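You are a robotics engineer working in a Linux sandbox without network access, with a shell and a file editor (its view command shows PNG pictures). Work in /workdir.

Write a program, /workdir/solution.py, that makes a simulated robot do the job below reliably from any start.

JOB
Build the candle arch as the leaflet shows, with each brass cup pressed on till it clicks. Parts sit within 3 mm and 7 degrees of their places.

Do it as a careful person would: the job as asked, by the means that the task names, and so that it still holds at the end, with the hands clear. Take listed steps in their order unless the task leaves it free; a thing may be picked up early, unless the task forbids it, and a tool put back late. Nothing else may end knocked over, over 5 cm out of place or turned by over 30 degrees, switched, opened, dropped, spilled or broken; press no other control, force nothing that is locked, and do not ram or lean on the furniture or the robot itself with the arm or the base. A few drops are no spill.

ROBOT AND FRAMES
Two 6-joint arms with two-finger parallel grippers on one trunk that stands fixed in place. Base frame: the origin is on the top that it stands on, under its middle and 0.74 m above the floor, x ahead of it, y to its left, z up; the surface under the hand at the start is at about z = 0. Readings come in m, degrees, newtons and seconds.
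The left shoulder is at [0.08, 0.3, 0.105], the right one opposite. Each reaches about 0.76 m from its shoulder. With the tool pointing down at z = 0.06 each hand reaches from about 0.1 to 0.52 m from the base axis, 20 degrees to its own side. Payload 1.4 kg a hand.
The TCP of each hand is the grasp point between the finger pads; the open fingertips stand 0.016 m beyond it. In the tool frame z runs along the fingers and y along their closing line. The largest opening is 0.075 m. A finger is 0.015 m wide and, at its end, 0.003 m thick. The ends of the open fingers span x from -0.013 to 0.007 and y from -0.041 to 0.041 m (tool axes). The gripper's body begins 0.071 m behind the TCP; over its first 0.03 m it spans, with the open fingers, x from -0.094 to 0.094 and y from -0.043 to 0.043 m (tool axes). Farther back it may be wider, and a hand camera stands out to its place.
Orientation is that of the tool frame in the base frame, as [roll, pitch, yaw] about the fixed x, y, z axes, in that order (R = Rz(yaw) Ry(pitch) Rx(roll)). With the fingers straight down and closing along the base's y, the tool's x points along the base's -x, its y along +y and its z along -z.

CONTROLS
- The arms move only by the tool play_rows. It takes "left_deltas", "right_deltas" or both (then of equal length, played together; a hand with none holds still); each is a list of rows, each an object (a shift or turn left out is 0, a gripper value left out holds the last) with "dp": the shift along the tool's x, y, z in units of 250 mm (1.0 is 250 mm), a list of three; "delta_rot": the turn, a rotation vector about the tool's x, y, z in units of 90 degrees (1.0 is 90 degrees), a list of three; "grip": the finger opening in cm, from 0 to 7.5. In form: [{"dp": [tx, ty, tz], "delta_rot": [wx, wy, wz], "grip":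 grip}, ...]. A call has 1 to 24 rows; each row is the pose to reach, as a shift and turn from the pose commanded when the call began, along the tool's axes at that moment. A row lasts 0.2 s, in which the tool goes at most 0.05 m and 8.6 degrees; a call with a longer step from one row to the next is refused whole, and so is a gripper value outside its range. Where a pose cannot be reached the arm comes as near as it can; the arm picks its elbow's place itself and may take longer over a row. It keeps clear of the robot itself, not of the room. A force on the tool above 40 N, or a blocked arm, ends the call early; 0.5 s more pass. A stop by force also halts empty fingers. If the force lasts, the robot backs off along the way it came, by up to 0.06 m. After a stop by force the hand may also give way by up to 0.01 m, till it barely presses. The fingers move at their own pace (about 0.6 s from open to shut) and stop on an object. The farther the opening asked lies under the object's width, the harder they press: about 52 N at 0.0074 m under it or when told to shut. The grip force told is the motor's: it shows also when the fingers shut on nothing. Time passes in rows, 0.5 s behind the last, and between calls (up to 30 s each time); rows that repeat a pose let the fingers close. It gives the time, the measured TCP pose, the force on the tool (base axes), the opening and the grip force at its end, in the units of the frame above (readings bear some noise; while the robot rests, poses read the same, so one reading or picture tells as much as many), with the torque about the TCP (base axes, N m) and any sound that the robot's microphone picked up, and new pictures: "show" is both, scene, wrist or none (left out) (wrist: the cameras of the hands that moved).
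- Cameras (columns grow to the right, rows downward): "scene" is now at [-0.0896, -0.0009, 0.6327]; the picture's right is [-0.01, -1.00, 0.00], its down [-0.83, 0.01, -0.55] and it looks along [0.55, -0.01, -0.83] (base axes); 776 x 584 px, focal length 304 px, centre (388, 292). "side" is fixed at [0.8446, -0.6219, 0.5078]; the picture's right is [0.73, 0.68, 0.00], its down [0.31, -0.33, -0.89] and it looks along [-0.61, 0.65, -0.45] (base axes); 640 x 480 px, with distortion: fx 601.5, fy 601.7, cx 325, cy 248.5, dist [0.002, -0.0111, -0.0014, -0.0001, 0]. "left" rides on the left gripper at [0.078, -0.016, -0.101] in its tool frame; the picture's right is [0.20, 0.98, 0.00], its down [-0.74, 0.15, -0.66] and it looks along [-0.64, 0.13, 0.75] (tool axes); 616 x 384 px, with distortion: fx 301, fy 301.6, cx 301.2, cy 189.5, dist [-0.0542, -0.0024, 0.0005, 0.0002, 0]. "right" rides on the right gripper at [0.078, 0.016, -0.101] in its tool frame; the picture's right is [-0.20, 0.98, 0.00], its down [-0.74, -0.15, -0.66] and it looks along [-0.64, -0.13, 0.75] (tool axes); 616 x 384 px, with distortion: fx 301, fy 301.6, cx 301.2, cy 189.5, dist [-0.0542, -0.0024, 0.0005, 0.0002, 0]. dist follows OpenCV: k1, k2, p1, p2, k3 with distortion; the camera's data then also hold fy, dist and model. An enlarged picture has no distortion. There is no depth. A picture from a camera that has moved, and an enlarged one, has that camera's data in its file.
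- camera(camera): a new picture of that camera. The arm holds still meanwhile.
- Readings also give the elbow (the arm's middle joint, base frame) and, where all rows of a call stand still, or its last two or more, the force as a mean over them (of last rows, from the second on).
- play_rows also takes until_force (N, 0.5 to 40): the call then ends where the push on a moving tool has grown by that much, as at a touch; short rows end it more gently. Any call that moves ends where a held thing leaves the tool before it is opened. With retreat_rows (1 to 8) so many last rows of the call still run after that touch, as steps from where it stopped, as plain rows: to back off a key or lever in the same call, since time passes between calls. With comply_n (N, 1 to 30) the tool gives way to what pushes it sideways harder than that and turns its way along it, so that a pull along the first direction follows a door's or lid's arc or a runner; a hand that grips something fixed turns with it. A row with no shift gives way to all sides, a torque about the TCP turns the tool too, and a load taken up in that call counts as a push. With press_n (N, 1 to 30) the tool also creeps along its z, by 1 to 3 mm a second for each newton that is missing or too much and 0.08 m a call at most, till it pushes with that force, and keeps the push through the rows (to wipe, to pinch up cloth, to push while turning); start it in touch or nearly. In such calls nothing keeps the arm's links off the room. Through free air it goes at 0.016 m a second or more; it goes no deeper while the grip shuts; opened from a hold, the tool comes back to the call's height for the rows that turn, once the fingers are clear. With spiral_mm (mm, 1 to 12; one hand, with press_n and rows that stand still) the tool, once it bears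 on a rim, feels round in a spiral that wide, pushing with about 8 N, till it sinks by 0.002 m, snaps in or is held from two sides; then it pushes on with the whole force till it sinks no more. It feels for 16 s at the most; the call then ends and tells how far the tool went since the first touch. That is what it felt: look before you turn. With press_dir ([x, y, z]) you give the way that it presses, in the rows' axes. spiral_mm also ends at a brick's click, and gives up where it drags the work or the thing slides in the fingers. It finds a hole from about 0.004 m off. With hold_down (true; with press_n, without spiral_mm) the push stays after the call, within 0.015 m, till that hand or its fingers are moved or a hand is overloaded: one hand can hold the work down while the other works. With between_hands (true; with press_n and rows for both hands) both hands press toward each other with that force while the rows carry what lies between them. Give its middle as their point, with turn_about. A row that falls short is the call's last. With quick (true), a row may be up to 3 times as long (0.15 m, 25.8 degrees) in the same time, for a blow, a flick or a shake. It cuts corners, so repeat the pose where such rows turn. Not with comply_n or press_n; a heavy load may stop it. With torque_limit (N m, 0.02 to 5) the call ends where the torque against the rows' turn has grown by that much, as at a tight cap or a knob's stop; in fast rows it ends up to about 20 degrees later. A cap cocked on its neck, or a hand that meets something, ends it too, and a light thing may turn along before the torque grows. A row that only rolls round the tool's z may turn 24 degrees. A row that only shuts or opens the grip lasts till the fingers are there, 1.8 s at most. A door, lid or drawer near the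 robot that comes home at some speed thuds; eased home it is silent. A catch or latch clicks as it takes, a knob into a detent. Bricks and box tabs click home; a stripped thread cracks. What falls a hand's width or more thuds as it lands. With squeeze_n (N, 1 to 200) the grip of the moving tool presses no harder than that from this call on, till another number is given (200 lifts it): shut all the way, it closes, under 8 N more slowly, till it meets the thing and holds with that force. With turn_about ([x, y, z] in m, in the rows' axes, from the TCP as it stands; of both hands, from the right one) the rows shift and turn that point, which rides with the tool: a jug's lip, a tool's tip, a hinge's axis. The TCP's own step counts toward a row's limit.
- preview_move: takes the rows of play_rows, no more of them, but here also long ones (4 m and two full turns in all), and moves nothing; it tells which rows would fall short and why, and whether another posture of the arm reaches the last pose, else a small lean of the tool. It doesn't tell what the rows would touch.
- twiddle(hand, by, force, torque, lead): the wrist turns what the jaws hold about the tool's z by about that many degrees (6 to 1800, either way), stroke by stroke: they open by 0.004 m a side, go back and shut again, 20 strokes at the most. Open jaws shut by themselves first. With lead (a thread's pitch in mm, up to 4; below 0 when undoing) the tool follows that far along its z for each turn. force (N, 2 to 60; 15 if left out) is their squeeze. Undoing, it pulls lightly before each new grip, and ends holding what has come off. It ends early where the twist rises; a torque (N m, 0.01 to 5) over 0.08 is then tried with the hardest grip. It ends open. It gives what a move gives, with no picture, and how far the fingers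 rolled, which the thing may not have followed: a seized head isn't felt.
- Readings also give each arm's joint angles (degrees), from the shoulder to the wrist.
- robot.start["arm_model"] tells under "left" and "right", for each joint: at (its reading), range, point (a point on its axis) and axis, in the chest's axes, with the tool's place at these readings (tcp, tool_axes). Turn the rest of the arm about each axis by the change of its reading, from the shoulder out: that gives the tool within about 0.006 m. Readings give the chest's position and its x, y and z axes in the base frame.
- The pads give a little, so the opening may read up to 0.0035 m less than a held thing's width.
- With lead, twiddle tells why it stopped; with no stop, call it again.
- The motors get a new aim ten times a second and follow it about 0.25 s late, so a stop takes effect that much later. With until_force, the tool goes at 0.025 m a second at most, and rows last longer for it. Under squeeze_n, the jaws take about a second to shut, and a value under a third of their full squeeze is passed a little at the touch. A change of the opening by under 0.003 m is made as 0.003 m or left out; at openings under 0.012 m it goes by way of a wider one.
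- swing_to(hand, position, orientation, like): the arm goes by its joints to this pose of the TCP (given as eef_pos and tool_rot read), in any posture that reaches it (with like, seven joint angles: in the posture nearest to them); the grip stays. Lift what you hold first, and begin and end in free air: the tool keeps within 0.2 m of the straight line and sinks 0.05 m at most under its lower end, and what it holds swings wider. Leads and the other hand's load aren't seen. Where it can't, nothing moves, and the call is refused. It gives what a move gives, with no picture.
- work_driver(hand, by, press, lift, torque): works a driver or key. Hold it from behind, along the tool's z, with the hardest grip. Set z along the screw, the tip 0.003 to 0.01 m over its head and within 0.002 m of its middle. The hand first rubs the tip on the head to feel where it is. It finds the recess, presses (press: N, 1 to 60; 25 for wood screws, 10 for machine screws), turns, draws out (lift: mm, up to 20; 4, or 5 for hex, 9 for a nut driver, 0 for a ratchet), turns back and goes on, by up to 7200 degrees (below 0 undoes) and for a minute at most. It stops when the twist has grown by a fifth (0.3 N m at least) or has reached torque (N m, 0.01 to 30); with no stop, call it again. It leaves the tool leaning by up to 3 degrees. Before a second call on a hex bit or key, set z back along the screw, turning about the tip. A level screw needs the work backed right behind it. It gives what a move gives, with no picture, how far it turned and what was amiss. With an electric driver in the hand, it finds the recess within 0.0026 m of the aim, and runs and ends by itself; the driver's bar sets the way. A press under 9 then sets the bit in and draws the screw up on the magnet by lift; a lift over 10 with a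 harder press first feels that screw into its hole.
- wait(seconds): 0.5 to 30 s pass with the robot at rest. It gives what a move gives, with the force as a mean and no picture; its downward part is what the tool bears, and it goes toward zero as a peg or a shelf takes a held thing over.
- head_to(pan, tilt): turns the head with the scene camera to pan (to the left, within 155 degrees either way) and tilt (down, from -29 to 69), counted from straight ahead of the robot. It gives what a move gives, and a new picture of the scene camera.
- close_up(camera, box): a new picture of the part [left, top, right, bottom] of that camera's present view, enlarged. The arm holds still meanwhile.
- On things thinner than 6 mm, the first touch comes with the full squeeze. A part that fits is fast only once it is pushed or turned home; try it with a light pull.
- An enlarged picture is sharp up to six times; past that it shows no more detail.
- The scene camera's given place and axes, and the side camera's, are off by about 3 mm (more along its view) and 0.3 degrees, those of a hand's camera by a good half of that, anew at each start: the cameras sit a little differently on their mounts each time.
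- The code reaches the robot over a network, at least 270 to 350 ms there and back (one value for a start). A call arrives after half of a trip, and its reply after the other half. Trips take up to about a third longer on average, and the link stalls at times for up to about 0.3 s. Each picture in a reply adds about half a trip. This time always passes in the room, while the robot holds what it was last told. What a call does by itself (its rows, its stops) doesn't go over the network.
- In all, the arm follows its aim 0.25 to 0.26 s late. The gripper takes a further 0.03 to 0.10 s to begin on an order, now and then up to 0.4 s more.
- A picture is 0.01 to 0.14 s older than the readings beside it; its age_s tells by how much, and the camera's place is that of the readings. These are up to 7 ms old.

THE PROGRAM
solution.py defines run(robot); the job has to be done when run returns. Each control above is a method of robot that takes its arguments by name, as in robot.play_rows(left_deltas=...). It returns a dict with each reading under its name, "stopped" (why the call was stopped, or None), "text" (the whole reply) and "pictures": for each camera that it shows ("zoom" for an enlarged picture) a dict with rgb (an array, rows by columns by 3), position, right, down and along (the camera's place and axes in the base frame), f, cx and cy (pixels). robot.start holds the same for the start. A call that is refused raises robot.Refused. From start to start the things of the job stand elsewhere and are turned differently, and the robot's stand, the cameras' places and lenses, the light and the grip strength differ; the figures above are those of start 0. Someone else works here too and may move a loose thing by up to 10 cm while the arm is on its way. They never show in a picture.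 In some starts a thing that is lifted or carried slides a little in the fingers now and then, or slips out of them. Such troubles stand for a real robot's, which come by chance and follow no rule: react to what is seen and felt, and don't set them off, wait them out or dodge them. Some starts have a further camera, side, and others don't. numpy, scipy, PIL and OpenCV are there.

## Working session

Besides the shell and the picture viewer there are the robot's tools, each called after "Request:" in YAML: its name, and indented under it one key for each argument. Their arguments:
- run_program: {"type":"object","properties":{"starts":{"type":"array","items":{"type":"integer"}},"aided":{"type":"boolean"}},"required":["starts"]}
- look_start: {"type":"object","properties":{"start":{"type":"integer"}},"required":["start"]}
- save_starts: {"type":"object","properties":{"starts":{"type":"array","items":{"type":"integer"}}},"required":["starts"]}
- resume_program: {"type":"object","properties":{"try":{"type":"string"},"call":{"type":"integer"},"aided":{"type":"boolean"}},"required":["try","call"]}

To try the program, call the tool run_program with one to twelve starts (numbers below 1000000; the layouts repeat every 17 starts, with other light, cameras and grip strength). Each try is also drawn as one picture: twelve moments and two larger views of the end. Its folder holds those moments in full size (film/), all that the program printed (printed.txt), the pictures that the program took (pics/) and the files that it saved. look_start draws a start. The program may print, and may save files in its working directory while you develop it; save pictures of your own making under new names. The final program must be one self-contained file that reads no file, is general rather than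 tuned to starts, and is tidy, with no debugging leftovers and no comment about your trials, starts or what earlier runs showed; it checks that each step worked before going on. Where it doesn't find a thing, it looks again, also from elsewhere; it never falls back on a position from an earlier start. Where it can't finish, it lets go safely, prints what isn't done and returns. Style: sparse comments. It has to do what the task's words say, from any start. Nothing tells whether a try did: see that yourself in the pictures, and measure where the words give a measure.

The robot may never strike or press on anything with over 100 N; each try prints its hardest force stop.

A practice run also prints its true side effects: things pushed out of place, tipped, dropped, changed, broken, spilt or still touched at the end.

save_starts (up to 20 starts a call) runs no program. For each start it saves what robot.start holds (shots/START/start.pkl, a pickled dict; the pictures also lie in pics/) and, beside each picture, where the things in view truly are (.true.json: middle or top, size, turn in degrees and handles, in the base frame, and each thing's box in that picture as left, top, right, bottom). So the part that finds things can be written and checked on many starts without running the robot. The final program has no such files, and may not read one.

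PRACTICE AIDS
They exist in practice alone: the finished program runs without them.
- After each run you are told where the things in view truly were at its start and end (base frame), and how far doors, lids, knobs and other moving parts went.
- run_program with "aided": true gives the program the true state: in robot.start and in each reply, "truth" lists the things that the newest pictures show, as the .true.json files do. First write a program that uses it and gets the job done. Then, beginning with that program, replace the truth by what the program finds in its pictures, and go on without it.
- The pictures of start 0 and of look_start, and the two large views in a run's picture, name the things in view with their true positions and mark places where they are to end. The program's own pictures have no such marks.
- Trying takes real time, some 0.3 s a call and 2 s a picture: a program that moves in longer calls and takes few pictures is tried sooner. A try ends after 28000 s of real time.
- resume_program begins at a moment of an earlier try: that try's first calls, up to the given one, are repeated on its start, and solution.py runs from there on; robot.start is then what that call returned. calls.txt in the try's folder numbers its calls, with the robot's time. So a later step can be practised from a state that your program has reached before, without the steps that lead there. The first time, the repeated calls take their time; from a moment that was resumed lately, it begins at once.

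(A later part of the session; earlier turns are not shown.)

```bash
cd /workdir; ls runs | tail; wc -l dev/src/*.py
```

```text
013_start117
014_start102
015_start102
016_start102
017_start102
018_start0
019_start120
019_start132
020_start120
020_start132
  130 dev/src/10_base.py
  186 dev/src/20_things.py
  154 dev/src/30_view.py
  107 dev/src/40_fit.py
  204 dev/src/50_arm.py
  248 dev/src/60_world.py
  139 dev/src/70_plan.py
  493 dev/src/80_job.py
 1661 total
```

```bash
cd /workdir; cat runs/020_start132/dbg.txt | cut -c1-220 | head -300
```

```text
c7 fixture foot [0.   0.47 1.95]
c7 fixture wood tray [0.   2.65 1.42 0.53 0.59]
c7 fixture candle tray [0.   2.53 0.78]
c7 fixture leaflet 1.6
c7 fixture basket 1.26
c21 calibrate left 7 [0.7 1.4 2.5 1.8 0.8 1.  1. ] [ 0.5  0.5 -0.2 -1.2 -2.9  2.7] [0.5 2.5 1. ]
c37 calibrate right 7 [1.  1.8 1.6 0.3 0.8 1.  1.1] [ 0.1  0.9  0.  -0.8 -1.4 -0.4] [ 1.6  2.2 -0. ]
c37 stock [0.63 0.66 0.81 0.91 0.83 0.76 0.82 0.75 0.74]
c37     fit cup [ 238.9 -231.6   22. ] 1 126 0.69 0.69 0
c37     fit cup [ 236.9 -227.4   24.8] 48 -88 0.33 0.33 0
c37     fit cup [ 236.  -231.6   25.3] 112 168 0.3 0.3 0
c37     fit cup [ 235.9 -229.6   20.5] 180 -129 0.43 0.43 0
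c37     fit cup [ 238.1 -229.4   21.5] 44 -77 0.35 0.35 2.2
c37     fit cup [ 237.9 -229.    21.5] 45 -75 0.34 0.34 2.2
c37    BEST cup [ 238.9 -231.6   22. ] 1 [(0.69, 215.7, 1), (0.43, 64.9, 180), (0.33, 16.8, 48), (0.35, 14.3, 44)] 6
c37     fit cup [ 335.4 -257.5   22.6] 0 -85 0.7 0.7 0
c37     fit cup [ 332.8 -255.6   25.7] 48 -73 0.37 0.37 0
c37     fit cup [ 331.7 -256.8   25.2] 113 174 0.28 0.28 0
c37     fit cup [ 334.2 -257.    17.8] 179 -24 0.54 0.54 2.4
c37     fit cup [ 335.9 -256.7   19.6] 16 -53 0.61 0.61 2.7
c37     fit cup [ 331.9 -256.7   23.1] 72 -16 0.39 0.39 3.8
c37    BEST cup [ 335.4 -257.5   22.6] 0 [(0.7, 171.6, 0), (0.61, 62.5, 16), (0.54, 54.3, 179), (0.37, 29.0, 48)] 6
c37     fit cup [ 238.9 -323.6   22.3] 0 105 0.67 0.67 0
c37     fit cup [ 240.2 -322.5   23.7] 48 -144 0.35 0.35 0
c37     fit cup [ 240.9 -323.8   24.9] 114 83 0.31 0.31 0
c37     fit cup [ 239.3 -324.1   20.1] 180 -162 0.37 0.37 0
c37     fit cup [ 238.5 -323.5   21.1] 8 -109 0.59 0.59 0.2
c37     fit cup [ 237.7 -322.4   21.7] 92 -47 0.35 0.35 4.2
c37    BEST cup [ 238.9 -323.6   22.3] 0 [(0.67, 186.5, 0), (0.59, 126.4, 8), (0.37, 31.3, 180), (0.35, 25.1, 48)] 6
c37     fit cup [ 369.6 -379.    22.5] 1 169 0.76 0.76 0
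c37     fit cup [ 365.8 -374.6   25.7] 48 -46 0.34 0.34 0
c37     fit cup [ 367.9 -375.9   26.1] 112 157 0.34 0.34 0
c37     fit cup [ 368.7 -378.3   18. ] 179 -51 0.6 0.6 2.2
c37     fit cup [ 369.2 -378.6   20.6] 23 -36 0.57 0.57 2.2
c37     fit cup [ 370.  -379.1   20.2] 11 -43 0.67 0.67 1.5
c37    BEST cup [ 369.6 -379.    22.5] 1 [(0.76, 188.0, 1), (0.67, 98.2, 11), (0.6, 66.7, 179), (0.57, 54.8, 23)] 6
c37     fit cup [ 158.7 -319.4   14.1] 1 46 0.68 0.68 0
c37     fit cup [ 158.5 -314.    17.3] 48 -95 0.33 0.33 0
c37     fit cup [ 157.3 -316.1   16.9] 113 120 0.31 0.31 0
c37     fit cup [ 156.5 -316.5   12.8] 180 117 0.44 0.44 0
c37     fit cup [ 158.4 -316.    15.1] 26 -101 0.46 0.46 0
c37     fit cup [ 158.7 -317.2   14.3] 45 -99 0.34 0.34 1.5
c37    BEST cup [ 158.7 -319.4   14.1] 1 [(0.68, 116.3, 1), (0.46, 40.4, 26), (0.44, 35.5, 180), (0.33, 10.6, 48)] 6
c37     fit short column [301.1 162.9  26.9] 1 -177 0.85 0.82 0
c37     fit short column [301.2 162.9  26.9] 1 -164 0.85 0.82 0
c37    BEST short column [301.1 162.9  26.9] 1 [(0.82, 203.7, 1), (0.82, 173.3, 1)] 2
c37     fit short column [395.7 300.4  34.7] 0 175 0.89 0.88 0
c37     fit short column [395.7 300.5  34.4] 1 -152 0.9 0.89 0
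c37     fit short column [398.4 305.7  26.9] 39 -116 0.38 0.34 3.3
c37     fit short column [396.2 300.7  34.3] 144 64 0.36 0.32 0
c37     fit tall column [372.4 298.8  51.6] 46 -177 0.32 0.27 0
c37     fit tall column [366.3 298.6  58.4] 135 2 0.33 0.27 0
c37     fit tall column [369.7 299.   47.7] 55 -178 0.35 0.29 0
c37     fit tall column [362.5 298.8  52.5] 125 2 0.31 0.25 0
c37    BEST short column [395.7 300.4  34.7] 0 [(0.88, 169.9, 0), (0.89, 146.9, 1), (0.32, 15.0, 144), (0.29, 12.7, 55)] 8
c37     fit medium column [317.1 456.   24.5] 42 -136 0.34 0.29 6.0
c37     fit medium column [313.4 455.4  30.4] 134 50 0.32 0.29 0
c37     fit medium column [322.8 468.5  16.6] 68 -108 0.62 0.53 0.9
c37     fit medium column [319.1 459.3  21.8] 112 72 0.63 0.54 0
c37     fit tall column [312.4 449.9  31.4] 51 -124 0.39 0.36 3.6
c37     fit tall column [308.1 445.   37.8] 128 57 0.37 0.32 0
c37     fit tall column [313.2 452.1  30.4] 53 -121 0.43 0.38 2.7
c37     fit tall column [309.  446.3  36.8] 128 59 0.39 0.34 0
c37     fit medium column [319.6 459.8  21. ] 112 72 0.62 0.52 0
c37     fit medium column [326.9 468.1  14.3] 68 -88 0.37 0.32 3.0
c37     fit medium column [318.3 462.1  23.2] 118 67 0.58 0.49 0
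c37     fit medium column [319.5 459.7  21.1] 112 72 0.61 0.52 0
c37     fit medium column [319.8 460.8  20.5] 126 60 0.43 0.37 5.5
c37     fit medium column [316.8 456.1  21. ] 100 57 0.17 0.19 0
c37     fit medium column [319.7 458.6  20.8] 109 74 0.6 0.5 0
c37     fit medium column [320.8 459.9  19.1] 107 76 0.57 0.49 0
c37     fit medium column [324.9 461.2  19.9] 116 84 0.31 0.3 2.6
c37     fit medium column [324.3 455.5  19.9] 117 100 0.15 0.16 3.0
c37     fit medium column [320.4 457.5  19.5] 120 66 0.51 0.44 4.6
c37     fit medium column [320.5 459.   19.5] 108 75 0.62 0.53 0
c37     fit medium column [320.4 459.1  19.5] 108 75 0.62 0.53 0
c37     fit medium column [319.5 462.   21.1] 127 59 0.4 0.34 5.3
c37     fit medium column [319.2 459.8  21.6] 113 72 0.6 0.51 0
c37     fit medium column [321.9 458.1  17.1] 103 79 0.6 0.52 0
c37     fit medium column [321.6 460.7  17.9] 105 77 0.55 0.46 0
c37     fit medium column [320.7 459.3  19.1] 108 75 0.61 0.5 0
c37     fit medium column [320.8 459.   19. ] 108 75 0.6 0.5 0
c37     fit medium column [321.1 459.8  18.6] 108 75 0.61 0.51 0.5
c37     fit medium column [320.  459.7  17.3] 120 58 0.29 0.28 6.8
c37     fit medium column [320.2 459.   19.9] 108 74 0.6 0.5 0
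c37     fit medium column [323.8 465.   14.7] 101 80 0.52 0.46 0.7
c37     fit medium column [322.2 457.8  16.6] 102 79 0.62 0.54 0
c37    BEST medium column [319.1 459.3  21.8] 112 [(0.54, 72.6, 112), (0.53, 71.6, 108), (0.53, 70.9, 108), (0.52, 70.3, 112)] 32
c37     fit medium column [316.7 443.2  24.4] 43 -137 0.49 0.42 5.8
c37     fit medium column [312.5 439.1  30.7] 137 43 0.49 0.42 0
c37     fit medium column [315.6 446.2  26.2] 36 -152 0.5 0.43 6.4
c37     fit medium column [311.2 443.6  33.1] 144 29 0.49 0.42 0
c37     fit medium column [311.  442.9  33.6] 144 30 0.47 0.4 0
c37     fit medium column [310.7 437.8  30.4] 133 43 0.37 0.34 0
c37     fit medium column [311.9 441.1  31.7] 140 38 0.47 0.4 0
c37     fit medium column [313.7 444.   29.2] 128 58 0.47 0.39 0
c37     fit medium column [309.8 438.6  27.4] 126 43 0.3 0.28 0
c37     fit medium column [309.4 444.5  30.6] 137 27 0.33 0.28 0
c37     fit medium column [312.  438.5  31.3] 136 45 0.45 0.39 0
c37     fit medium column [313.1 443.6  29.8] 140 36 0.46 0.38 0.8
c37     fit medium column [312.2 441.7  31.1] 148 -3 0.42 0.38 2.1
c37     fit medium column [314.4 442.   27.5] 116 69 0.5 0.43 0
c37     fit medium column [310.4 443.9  31.8] 148 34 0.29 0.27 1.4
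c37     fit medium column [312.7 446.2  30.9] 146 20 0.47 0.42 1.7
c37     fit medium column [312.8 443.2  23.7] 116 59 0.24 0.23 0
c37     fit medium column [312.  438.8  31.5] 139 42 0.49 0.41 0
c37     fit medium column [312.  437.3  31.2] 136 46 0.49 0.41 0
c37     fit medium column [312.1 437.7  31.2] 135 48 0.45 0.38 0
c37     fit medium column [311.8 438.7  31.6] 138 42 0.48 0.41 0
c37     fit medium column [308.  435.9  30.7] 123 36 0.25 0.24 0
c37     fit medium column [312.1 437.9  31.1] 136 45 0.49 0.41 0
c37     fit medium column [311.1 447.9  32. ] 145 -4 0.34 0.3 0.4
c37     fit medium column [311.9 438.5  31.5] 138 42 0.5 0.43 0
c37     fit medium column [308.7 438.5  31.9] 131 33 0.26 0.22 0
c37     fit medium column [313.9 438.3  30. ] 114 31 0.16 0.17 0
c37     fit medium column [311.9 438.1  31.9] 137 47 0.43 0.37 0
c37    BEST medium column [311.9 438.5  31.5] 138 [(0.43, 45.3, 138), (0.41, 43.5, 136), (0.41, 43.5, 136), (0.42, 43.2, 137)] 28
c37     fit tall column [474.9 427.6  35.4] 43 -156 0.53 0.45 3.9
c37     fit tall column [469.4 425.   41.7] 137 24 0.5 0.41 0
c37     fit tall column [480.6 437.5  30.6] 58 -131 0.54 0.47 0
c37     fit tall column [474.3 431.9  37.1] 124 46 0.5 0.43 0
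c37     fit tall column [477.  430.9  33.6] 137 24 0.52 0.43 5.1
c37     fit tall column [481.1 437.2  30.1] 59 -130 0.59 0.5 0
c37     fit tall column [485.6 436.7  31.4] 61 -111 0.29 0.29 0
c37     fit tall column [484.3 432.8  27.4] 51 -131 0.34 0.35 7.4
c37     fit tall column [466.3 430.3  41.6] 129 26 0.22 0.23 0
c37     fit tall column [482.1 438.5  29. ] 59 -129 0.6 0.51 0
c37     fit tall column [482.  438.1  29.1] 68 -121 0.61 0.54 0
c37     fit tall column [479.8 439.4  32.6] 63 -126 0.66 0.55 0
c37     fit tall column [477.6 437.5  31.8] 52 -149 0.22 0.23 2.0
c37     fit tall column [480.  439.6  32.3] 63 -126 0.63 0.53 0
c37     fit tall column [479.8 442.5  33.5] 60 -129 0.59 0.5 0
c37     fit tall column [482.2 440.5  32.4] 49 -114 0.14 0.18 3.4
c37     fit tall column [483.7 440.9  31.2] 51 -131 0.29 0.28 3.2
c37     fit tall column [478.9 438.8  33.5] 63 -126 0.61 0.51 0
c37     fit tall column [480.6 442.1  26.2] 55 -116 0.23 0.25 5.7
c37     fit tall column [483.  438.6  27.8] 61 -128 0.59 0.52 0
c37     fit tall column [481.  439.9  30.7] 55 -135 0.5 0.43 1.0
c37     fit tall column [489.7 439.9  26.7] 58 -112 0.37 0.37 2.8
c37     fit tall column [480.1 441.2  32.4] 75 -131 0.21 0.23 0
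c37     fit tall column [477.1 437.   35.3] 78 -114 0.43 0.41 0
c37     fit tall column [488.2 438.8  31.2] 60 -113 0.4 0.4 0
c37     fit tall column [480.9 441.   31.6] 63 -127 0.65 0.55 0
c37     fit tall column [479.8 443.7  33.8] 58 -132 0.59 0.5 0
c37     fit tall column [481.2 437.9  29.9] 58 -131 0.57 0.5 0
c37    BEST tall column [479.8 439.4  32.6] 63 [(0.55, 46.9, 63), (0.55, 45.5, 63), (0.53, 42.7, 63), (0.51, 41.7, 63)] 28
c37 search: missing ['medium column'] looks at [[319.0, 459.0, 22.0], [480.0, 439.0, 33.0]]
c48     fit short column [326.2 467.9  10.9] 90 -93 0.5 0.44 0
c48     fit short column [325.7 458.2  10.9] 90 87 0.52 0.47 0
c48     fit short column [326.3 468.   10.7] 88 -94 0.5 0.45 0
c48     fit short column [325.7 458.3  11. ] 91 87 0.53 0.48 0
c48     fit medium column [326.2 467.3  10.9] 90 -94 0.69 0.58 0
c48     fit medium column [325.7 458.   10.9] 90 87 0.83 0.78 0
c48     fit medium column [325.5 467.8  12. ] 80 -99 0.53 0.44 1.1
c48     fit medium column [324.1 458.1  13.5] 97 83 0.65 0.6 0
c48    BEST medium column [325.7 458.   10.9] 90 [(0.78, 242.4, 90), (0.58, 181.7, 90), (0.6, 135.3, 97), (0.47, 83.0, 90)] 8
c48     fit short column [498.6 451.1  11.3] 90 -105 0.48 0.43 0
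c48     fit short column [496.5 442.4  11.2] 90 77 0.49 0.44 0
c48     fit short column [495.5 441.8  12.6] 95 73 0.5 0.44 0
c48     fit short column [498.8 451.2  10.9] 82 -108 0.5 0.44 0.0
c48     fit medium column [496.6 442.1  11.1] 90 77 0.78 0.72 0
c48     fit medium column [498.6 451.   11.3] 90 -104 0.7 0.59 0
c48     fit medium column [489.2 448.9  22.6] 50 -142 0.32 0.29 4.4
c48     fit medium column [482.3 443.6  30.2] 130 39 0.29 0.26 0
c48     fit medium column [496.9 452.   13.6] 70 -119 0.56 0.49 3.0
c48     fit medium column [493.1 443.8  16.3] 109 63 0.51 0.44 3.1
c48    BEST medium column [496.6 442.1  11.1] 90 [(0.72, 174.2, 90), (0.59, 143.3, 90), (0.44, 54.3, 90), (0.43, 51.0, 90)] 10
c48 search: missing [] looks at []
c48 plan star left 146 cost 1.6 direct
c51   near 0.67 [ 0.1 -0.7 -0.1 -0.2 -0.4 -0.8] far 0.77 [ 0.3 -0.4 -0.4 -0.4 -0.8 -2.8]
c51     [fit c51] true-est [-1.  -1.8  0.3] tilt 0 est 1
c51 seize star [269.1 301.4  38.7] moved [-0.3  0.2 -0.3] share [0.74, 0.75] q [ -1. -21.  36.  61.   2.  -1.] open 12.0
c55   gap 44.2 miss [ 0.2 -0.2 -0.2] force [0.  0.2 0.4]
c59   near 0.79 [ 2.4  0.8 -1.8  0.3  1.4  0.2] far 0.81 [ 2.9  0.9 -2.3  0.3  1.7  0.2]
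c59     [fit c59] true-est [-2.1 -0.5  2. ] tilt 1 est 1
c59 aim star share [[0.79, 0.0], [0.94, 0.97], [0.94, 0.97]] hold [ 2.2  0.8 -1.7  0.2  1.4  0.1] foot [-0.1  0.3] at [ 0.6  1.1 42. ] q [-51.  29. -19.  70.  12. -40.]
c62   near 0.73 [ 1.   0.2 -0.8  0.   0.4  0.1] far 0.75 [ 1.2  0.2 -1.   0.   0.5  0.1]
c62     [fit c62] true-est [-3. -1.  3.] tilt 1 est 1
c62 aim star share [[0.74, 0.0], [0.91, 0.98], [0.91, 0.98]] hold [ 0.9  0.2 -0.8  0.   0.4  0.1] foot [-0.4 -0.1] at [-1.6  0.6 22. ] q [-51.  27. -13.  64.  12. -40.]
c65   above [ 0.5 -0.4 19.4] [0.2 0.5 0.7]
c66   entered [-0.1 -0.5 12.8] [-0.1 -1.6  1.5]
c71   near 0.78 [ 0.3  0.  -0.2  0.   0.3  0.1] far 0.79 [ 0.4  0.  -0.3  0.1  0.4  0.1]
c71     [fit c71] true-est [-3.4 -1.2  3.5] tilt 2 est 0
c71 aim star share [[0.76, 0.0], [0.89, 0.98], [0.89, 0.98]] hold [ 0.2  0.  -0.2  0.   0.4  0. ] foot [-0.2 -0.1] at [ 0.5  1.  26.5] q [-52.  26. -12.  63.  13. -40.]
c73   above [ 0.3  0.1 19.9] [ 1.1 -1.4  0.2]
c74   entered [ 0.7  0.3 13.5] [ 0.1 -1.  -0.6]
c78   near 0.76 [ 0.1 -0.  -0.1  0.1 -0.1  0.1] far 0.75 [ 0.2 -0.  -0.2  0.1 -0.   0.1]
c78     [fit c78] true-est [-3.6 -0.8  2.9] tilt 2 est 0
c78 aim star share [[0.75, 0.0], [0.89, 0.97], [0.89, 0.97]] hold [ 0.1  0.  -0.1  0.  -0.1  0. ] foot [-0.   0.1] at [ 0.3  0.1 26.1] q [-52.  26. -11.  63.  13. -40.]
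c79   above [ 1.  -0.6 20.2] [0.3 0.4 0.4]
c80   entered [ 1.4 -0.6 13.1] [-0.3  0.2  0.5]
c85   near 0.75 [ 0.1 -0.  -0.1  0.1 -0.   0. ] far 0.75 [ 0.1  0.  -0.1  0.1 -0.   0. ]
c85     [fit c85] true-est [-3.4 -1.2  2.9] tilt 2 est 0
c85 aim star share [[0.76, 0.0], [0.88, 0.98], [0.88, 0.98]] hold [ 0.1 -0.  -0.1  0.1  0.3  0. ] foot [0.4 0.3] at [-0.1 -1.3 23.1] q [-52.  26. -11.  63.  13. -40.]
c87   above [-2.  -0.1 19.9] [-1.4  0.1 -0.6]
c88   entered [-2.   0.  12.3] [-1.3  1.2 -0.8]
c92   near 0.81 [ 0.1  0.  -0.1  0.1  0.2  0.1] far 0.81 [ 0.1  0.  -0.1  0.1  0.2  0.1]
c92     [fit c92] true-est [-4.3 -0.9  3.3] tilt 2 est 0
c92 aim star share [[0.82, 0.0], [0.88, 0.98], [0.88, 0.98]] hold [ 0.1  0.  -0.1  0.1  0.2  0.1] foot [-0.6 -0.6] at [-1.1  1.5 26.7] q [-52.  26. -11.  63.  13. -40.]
c94   above [-0.5  1.5 19.9] [ 0.7 -0.2  0.5]
c95   entered [-0.2  1.4 13.1] [-0.1 -0.5  2.1]
c99   near 0.77 [-0.  -0.   0.   0.   0.1  0.1] far 0.77 [-0.  -0.   0.   0.1  0.   0.1]
c99     [fit c99] true-est [-4.1 -1.5  3.7] tilt 2 est 1
c99 aim star share [[0.77, 0.0], [0.88, 0.98], [0.88, 0.98]] hold [-0.1 -0.   0.1  0.   0.1  0. ] foot [0.  0.2] at [-0.4 -0.7 24.3] q [-52.  26. -11.  63.  13. -40.]
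c100   above [-0.1 -2.1 19.8] [ 1.6 -1.9  1. ]
c101   entered [-0.4 -1.5 12.7] [-0.7  0.2 -0.1]
c102 Trying again, since the star does not go in.
c110 fixture foot [1.96 0.54 1.96]
c110 fixture wood tray [2.54 1.33 2.54 0.56 0.59]
c110 fixture candle tray [2.79 2.79 0.87]
c110 fixture leaflet 1.58
c110 fixture basket 1.26
c110 plan star left 0 cost 0.2 relay
c113   near 0.58 [-1.  -0.2  1.  -0.2  2.7  0.1] far 0.59 [-0.9 -0.2  1.  -0.2  2.8  0.1]
c113     [fit c113] true-est [-1.8 -1.8  2.3] tilt 2 est 2
c115 put down [-0.2  0.  -2.   0.1  0.2  0.3] [230.  60.   0.] 0 [ 0.8  0.6 -0.1]
c120   near 0.75 [ 0.3  0.5  0.1  0.3  0.1 -0.8] far 0.74 [ 0.3  0.5  0.1  0.5  0.1 -0.9]
c120     [fit c120] true-est [-0.3 -1.1  0.1] tilt 0 est 0
c120   left [0.79, 0.69] 0.0 [ 0.4  0.3 -0.1  0.4  0.1 -0.6] foot [-0.5 -0.6]
c126 fixture foot [1.96 0.54 1.96]
c126 fixture wood tray [2.53 2.53 1.34 0.56 0.59]
c126 fixture candle tray [2.78 2.79 0.89]
c126 fixture leaflet 1.6
c126 fixture basket 1.26
c126 review heart [273. 381.  34.] [(0.75, 70)]
c126 review heart [266. 221.  34.] [(0.83, 73), (0.83, 73)]
c126 review tall column [337. 298.  60.] [(0.92, 88)]
c126 review candle [ 408. -233.   50.] [(0.77, 50), (0.78, 50)]
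c126 review candle [ 410. -281.   50.] [(0.72, 50)]
c126 review candle [ 413. -329.   50.] [(0.74, 50)]
c126 review candle [ 415. -377.   50.] [(0.74, 50)]
c126 review candle [ 417. -425.   50.] [(0.7, 50)]
c126 review cup [ 239. -232.   22.] [(0.7, 115), (0.7, 116)]
c126 review cup [ 335. -258.   23.] [(0.64, 108), (0.58, 104)]
c126 review cup [ 239. -324.   22.] [(0.64, 116)]
c126 review cup [ 370. -379.   22.] [(0.66, 107)]
c126 review cup [ 159. -319.   14.] [(0.69, 121)]
c126 review short column [301. 163.  27.] [(0.85, 74), (0.83, 74)]
c126 review short column [396. 301.  35.] [(0.89, 72)]
c126 review medium column [326. 458.  11.] [(0.83, 89)]
c126 review medium column [497. 442.  11.] [(0.84, 85)]
c126 review star [230.  60.  31.] [(0.81, 73)]
c126 search: missing [] looks at []
c126 plan star right 50 cost 0.8 direct
c130   near 0.83 [ 0.7 -0.2 -0.3  0.1  0.7  1.4] far 0.83 [ 0.8 -0.2 -0.7  0.   0.8  1.5]
c130     [fit c130] true-est [-1.  -0.2  0.1] tilt 0 est 1
c130 seize star [230.8  60.2  30.9] moved [ 0.8 -0.3 -0.1] share [0.82, 0.75] q [65. 19. -2. 59. -2. 21.] open 12.0
c134   gap 10.7 miss [0.3 0.1 0.4] force [-1.  -0.2  2.9]
c138   near 0.85 [-0.1  0.2  1.2  0.2  0.5 -0.6] far 0.84 [-0.1  0.2  1.3  0.2  0.6 -0.6]
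c138     [fit c138] true-est [-1.1  0.1 -0.1] tilt 0 est 1
c138 aim star share [[0.77, 0.87], [0.93, 0.98], [0.93, 0.98]] hold [-0.1  0.2  1.1  0.1  0.6 -0.5] foot [ 0.  -0.3] at [ 1.8 -1.3 43.1] q [ 45.  20.  -5.  62.  10. -30.]
c141   near 0.8 [-0.   0.   0.2  0.1  0.1 -0.5] far 0.79 [-0.   0.   0.2  0.1  0.1 -0.5]
c141     [fit c141] true-est [-0.4  0.  -0.5] tilt 1 est 0
c141 aim star share [[0.71, 0.81], [0.93, 0.98], [0.93, 0.98]] hold [ 0.1  0.1  0.1  0.   0.1 -0.5] foot [ 0.  -0.2] at [-1.4  0.  24.5] q [ 45.  20.  -0.  57.  11. -31.]
c145   above [-1.   0.8 20.2] [ 0.5  0.3 -0.6]
c146   entered [-0.   0.1 10.2] [-0.9 -0.9 -0.1]
c147   down [-0.  -0.2  2. ] [-0.7 -1.4 -0.5]
c148   down [-0.1 -0.3  1.8] [-1.1 -1.5  0.6]
c153   near 0.76 [ 0.8  0.2  1.9 -0.3 -1.2 -0.9] far 0.73 [ 0.8  0.1  2.2 -0.3 -1.4 -1.4]
c153     [fit c153] true-est [-0.4 -0.2  0.1] tilt 0 est 1
c153   left [0.79, 0.71] 0.0 [ 0.5  0.1  1.9 -0.3 -1.2 -0.9] foot [-0.3  0. ]
c153 plan heart left 146 cost 1.5 direct
c158   near 0.85 [-0.1  0.3  0.5  0.6  0.1 -0.9] far 0.86 [-0.1  0.3  0.7  0.9  0.2 -0.9]
c158     [fit c158] true-est [-2.5 -2.5 -0. ] tilt 0 est 1
c158 seize heart [273.5 381.3  34. ] moved [0.5 0.2 0. ] share [0.86, 0.82] q [ 22. -16.  35.  58.  -3.  21.] open 12.0
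c162   gap 40.5 miss [0.5 0.7 0.1] force [-0.3  0.6 -0.2]
c166   near 0.94 [ 1.2  0.4 -0.   0.9  1.7 -0.1] far 0.94 [ 1.6  0.4 -0.3  0.9  2.  -0. ]
c166     [fit c166] true-est [-1.9 -1.2  1.3] tilt 2 est 2
c166 aim heart share [[0.92, 0.83], [0.87, 0.88], [0.87, 0.88]] hold [ 1.   0.4  0.1  0.9  1.6 -0. ] foot [0.4 0.6] at [ 3.2 -1.9 41.7] q [-40.  17.  -1.  62.   9. -28.]
c169   near 0.94 [ 0.6  0.  -0.4  0.2  0.2  0. ] far 0.94 [ 0.8  0.  -0.6  0.2  0.3  0. ]
c169     [fit c169] true-est [-2.6 -0.6  1.7] tilt 1 est 1
c169 aim heart share [[0.92, 0.8], [0.82, 0.88], [0.82, 0.88]] hold [ 0.6  0.  -0.4  0.2  0.1  0.1] foot [-0.   0.1] at [-0.4 -0.6 23.3] q [-40.  16.   5.  56.   9. -29.]
c171   above [-0.2 -0.3 19.1] [ 1.  -1.2 -0.5]
c172   entered [-0.4  1.  10.1] [-0.1 -0.6  0.8]
c173   down [-0.3  2.  -0.1] [-1.   0.8  0.5]
c178   near 0.87 [-1.2  0.3  0.5  0.9  2.7 -0.4] far 0.88 [-1.8  0.7  0.5  1.5  3.7 -0. ]
c178     [fit c178] true-est [-1.2 -0.6  1.6] tilt 0 est 3
c178   left [0.83, 0.79] 0.0 [-0.9  0.3  0.4  0.7  2.6 -0.7] foot [ 0.1 -0.6]
c178 plan heart left 53 cost 2.3 direct
c181   near 0.93 [ 0.  -0.3 -0.2 -0.1  0.  -0.1] far 0.93 [-0.4 -0.5 -0.6 -0.5  0.4  0.1]
c181     [fit c181] true-est [ 1.9 -1.5  0.1] tilt 0 est 0
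c181 seize heart [265.9 221.8  33.9] moved [-0.5  1.3 -0.1] share [0.9, 0.91] q [-10. -14.  33.  69. -20.  79.] open 12.0
c185   gap 10.7 miss [ 0.1 -0.   0.4] force [-0.1  0.6  0.8]
c189   near 0.95 [ 0.3 -0.1  1.7 -0.4  0.6  0.1] far 0.95 [ 0.3 -0.1  1.8 -0.4  0.7  0. ]
c189     [fit c189] true-est [ 0.2  1.1 -0.7] tilt 1 est 1
c189 aim heart share [[0.91, 0.93], [0.92, 0.9], [0.92, 0.9]] hold [ 0.3 -0.1  1.7 -0.3  0.6  0.1] foot [0.2 0.7] at [ 0.8 -0.3 42.7] q [-57.  39. -33.  69. -14.  41.]
c193   near 0.95 [ 0.   0.   0.1 -0.1 -0.1  0. ] far 0.95 [ 0.   0.   0.1 -0.1 -0.1  0. ]
c193     [fit c193] true-est [ 1.1  0.8 -0. ] tilt 0 est 0
c193 aim heart share [[0.9, 0.92], [0.9, 0.82], [0.9, 0.82]] hold [-0.1 -0.   0.1 -0.  -0.3  0. ] foot [-0.1 -0.3] at [-0.7  0.1 25. ] q [-57.  37. -26.  63. -14.  42.]
c195   above [-0.  -0.5 19.4] [-0.9 -0.7  0. ]
c196   entered [-0.2 -0.5  8. ] [ 1.6 -0.9  0.6]
c197   down [-0.1 -0.6  2.8] [-1.6  1.6 -0.1]
c198   down [-0.4 -0.7  2. ] [-1.6  2.   0.4]
c203   near 0.79 [-0.2  0.4  1.7  0.4  0.   0.4] far 0.79 [-0.2  0.9  1.8  1.  -0.1  0.5]
c203     [fit c203] true-est [0.7 0.1 0.3] tilt 0 est 0
c203   left [0.84, 0.69] 0.0 [-0.2  0.6  1.7  0.2 -0.   0.4] foot [0.  0.2]
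c203 plan short column left 48 cost 0.8 direct
c206   near 0.87 [-0.2 -0.1  0.1  0.1 -0.8  0. ] far 0.88 [ 0.  -0.1  0.2  0.1 -1.2  0. ]
c206     [fit c206] true-est [-0.1 -1.2  0. ] tilt 0 est 1
c206 seize short column [301.2 163.2  27. ] moved [-0.3 -0.2  0. ] share [0.83, 0.88] q [-30.   3.  19.  62.   2.  -1.] open 12.0
```

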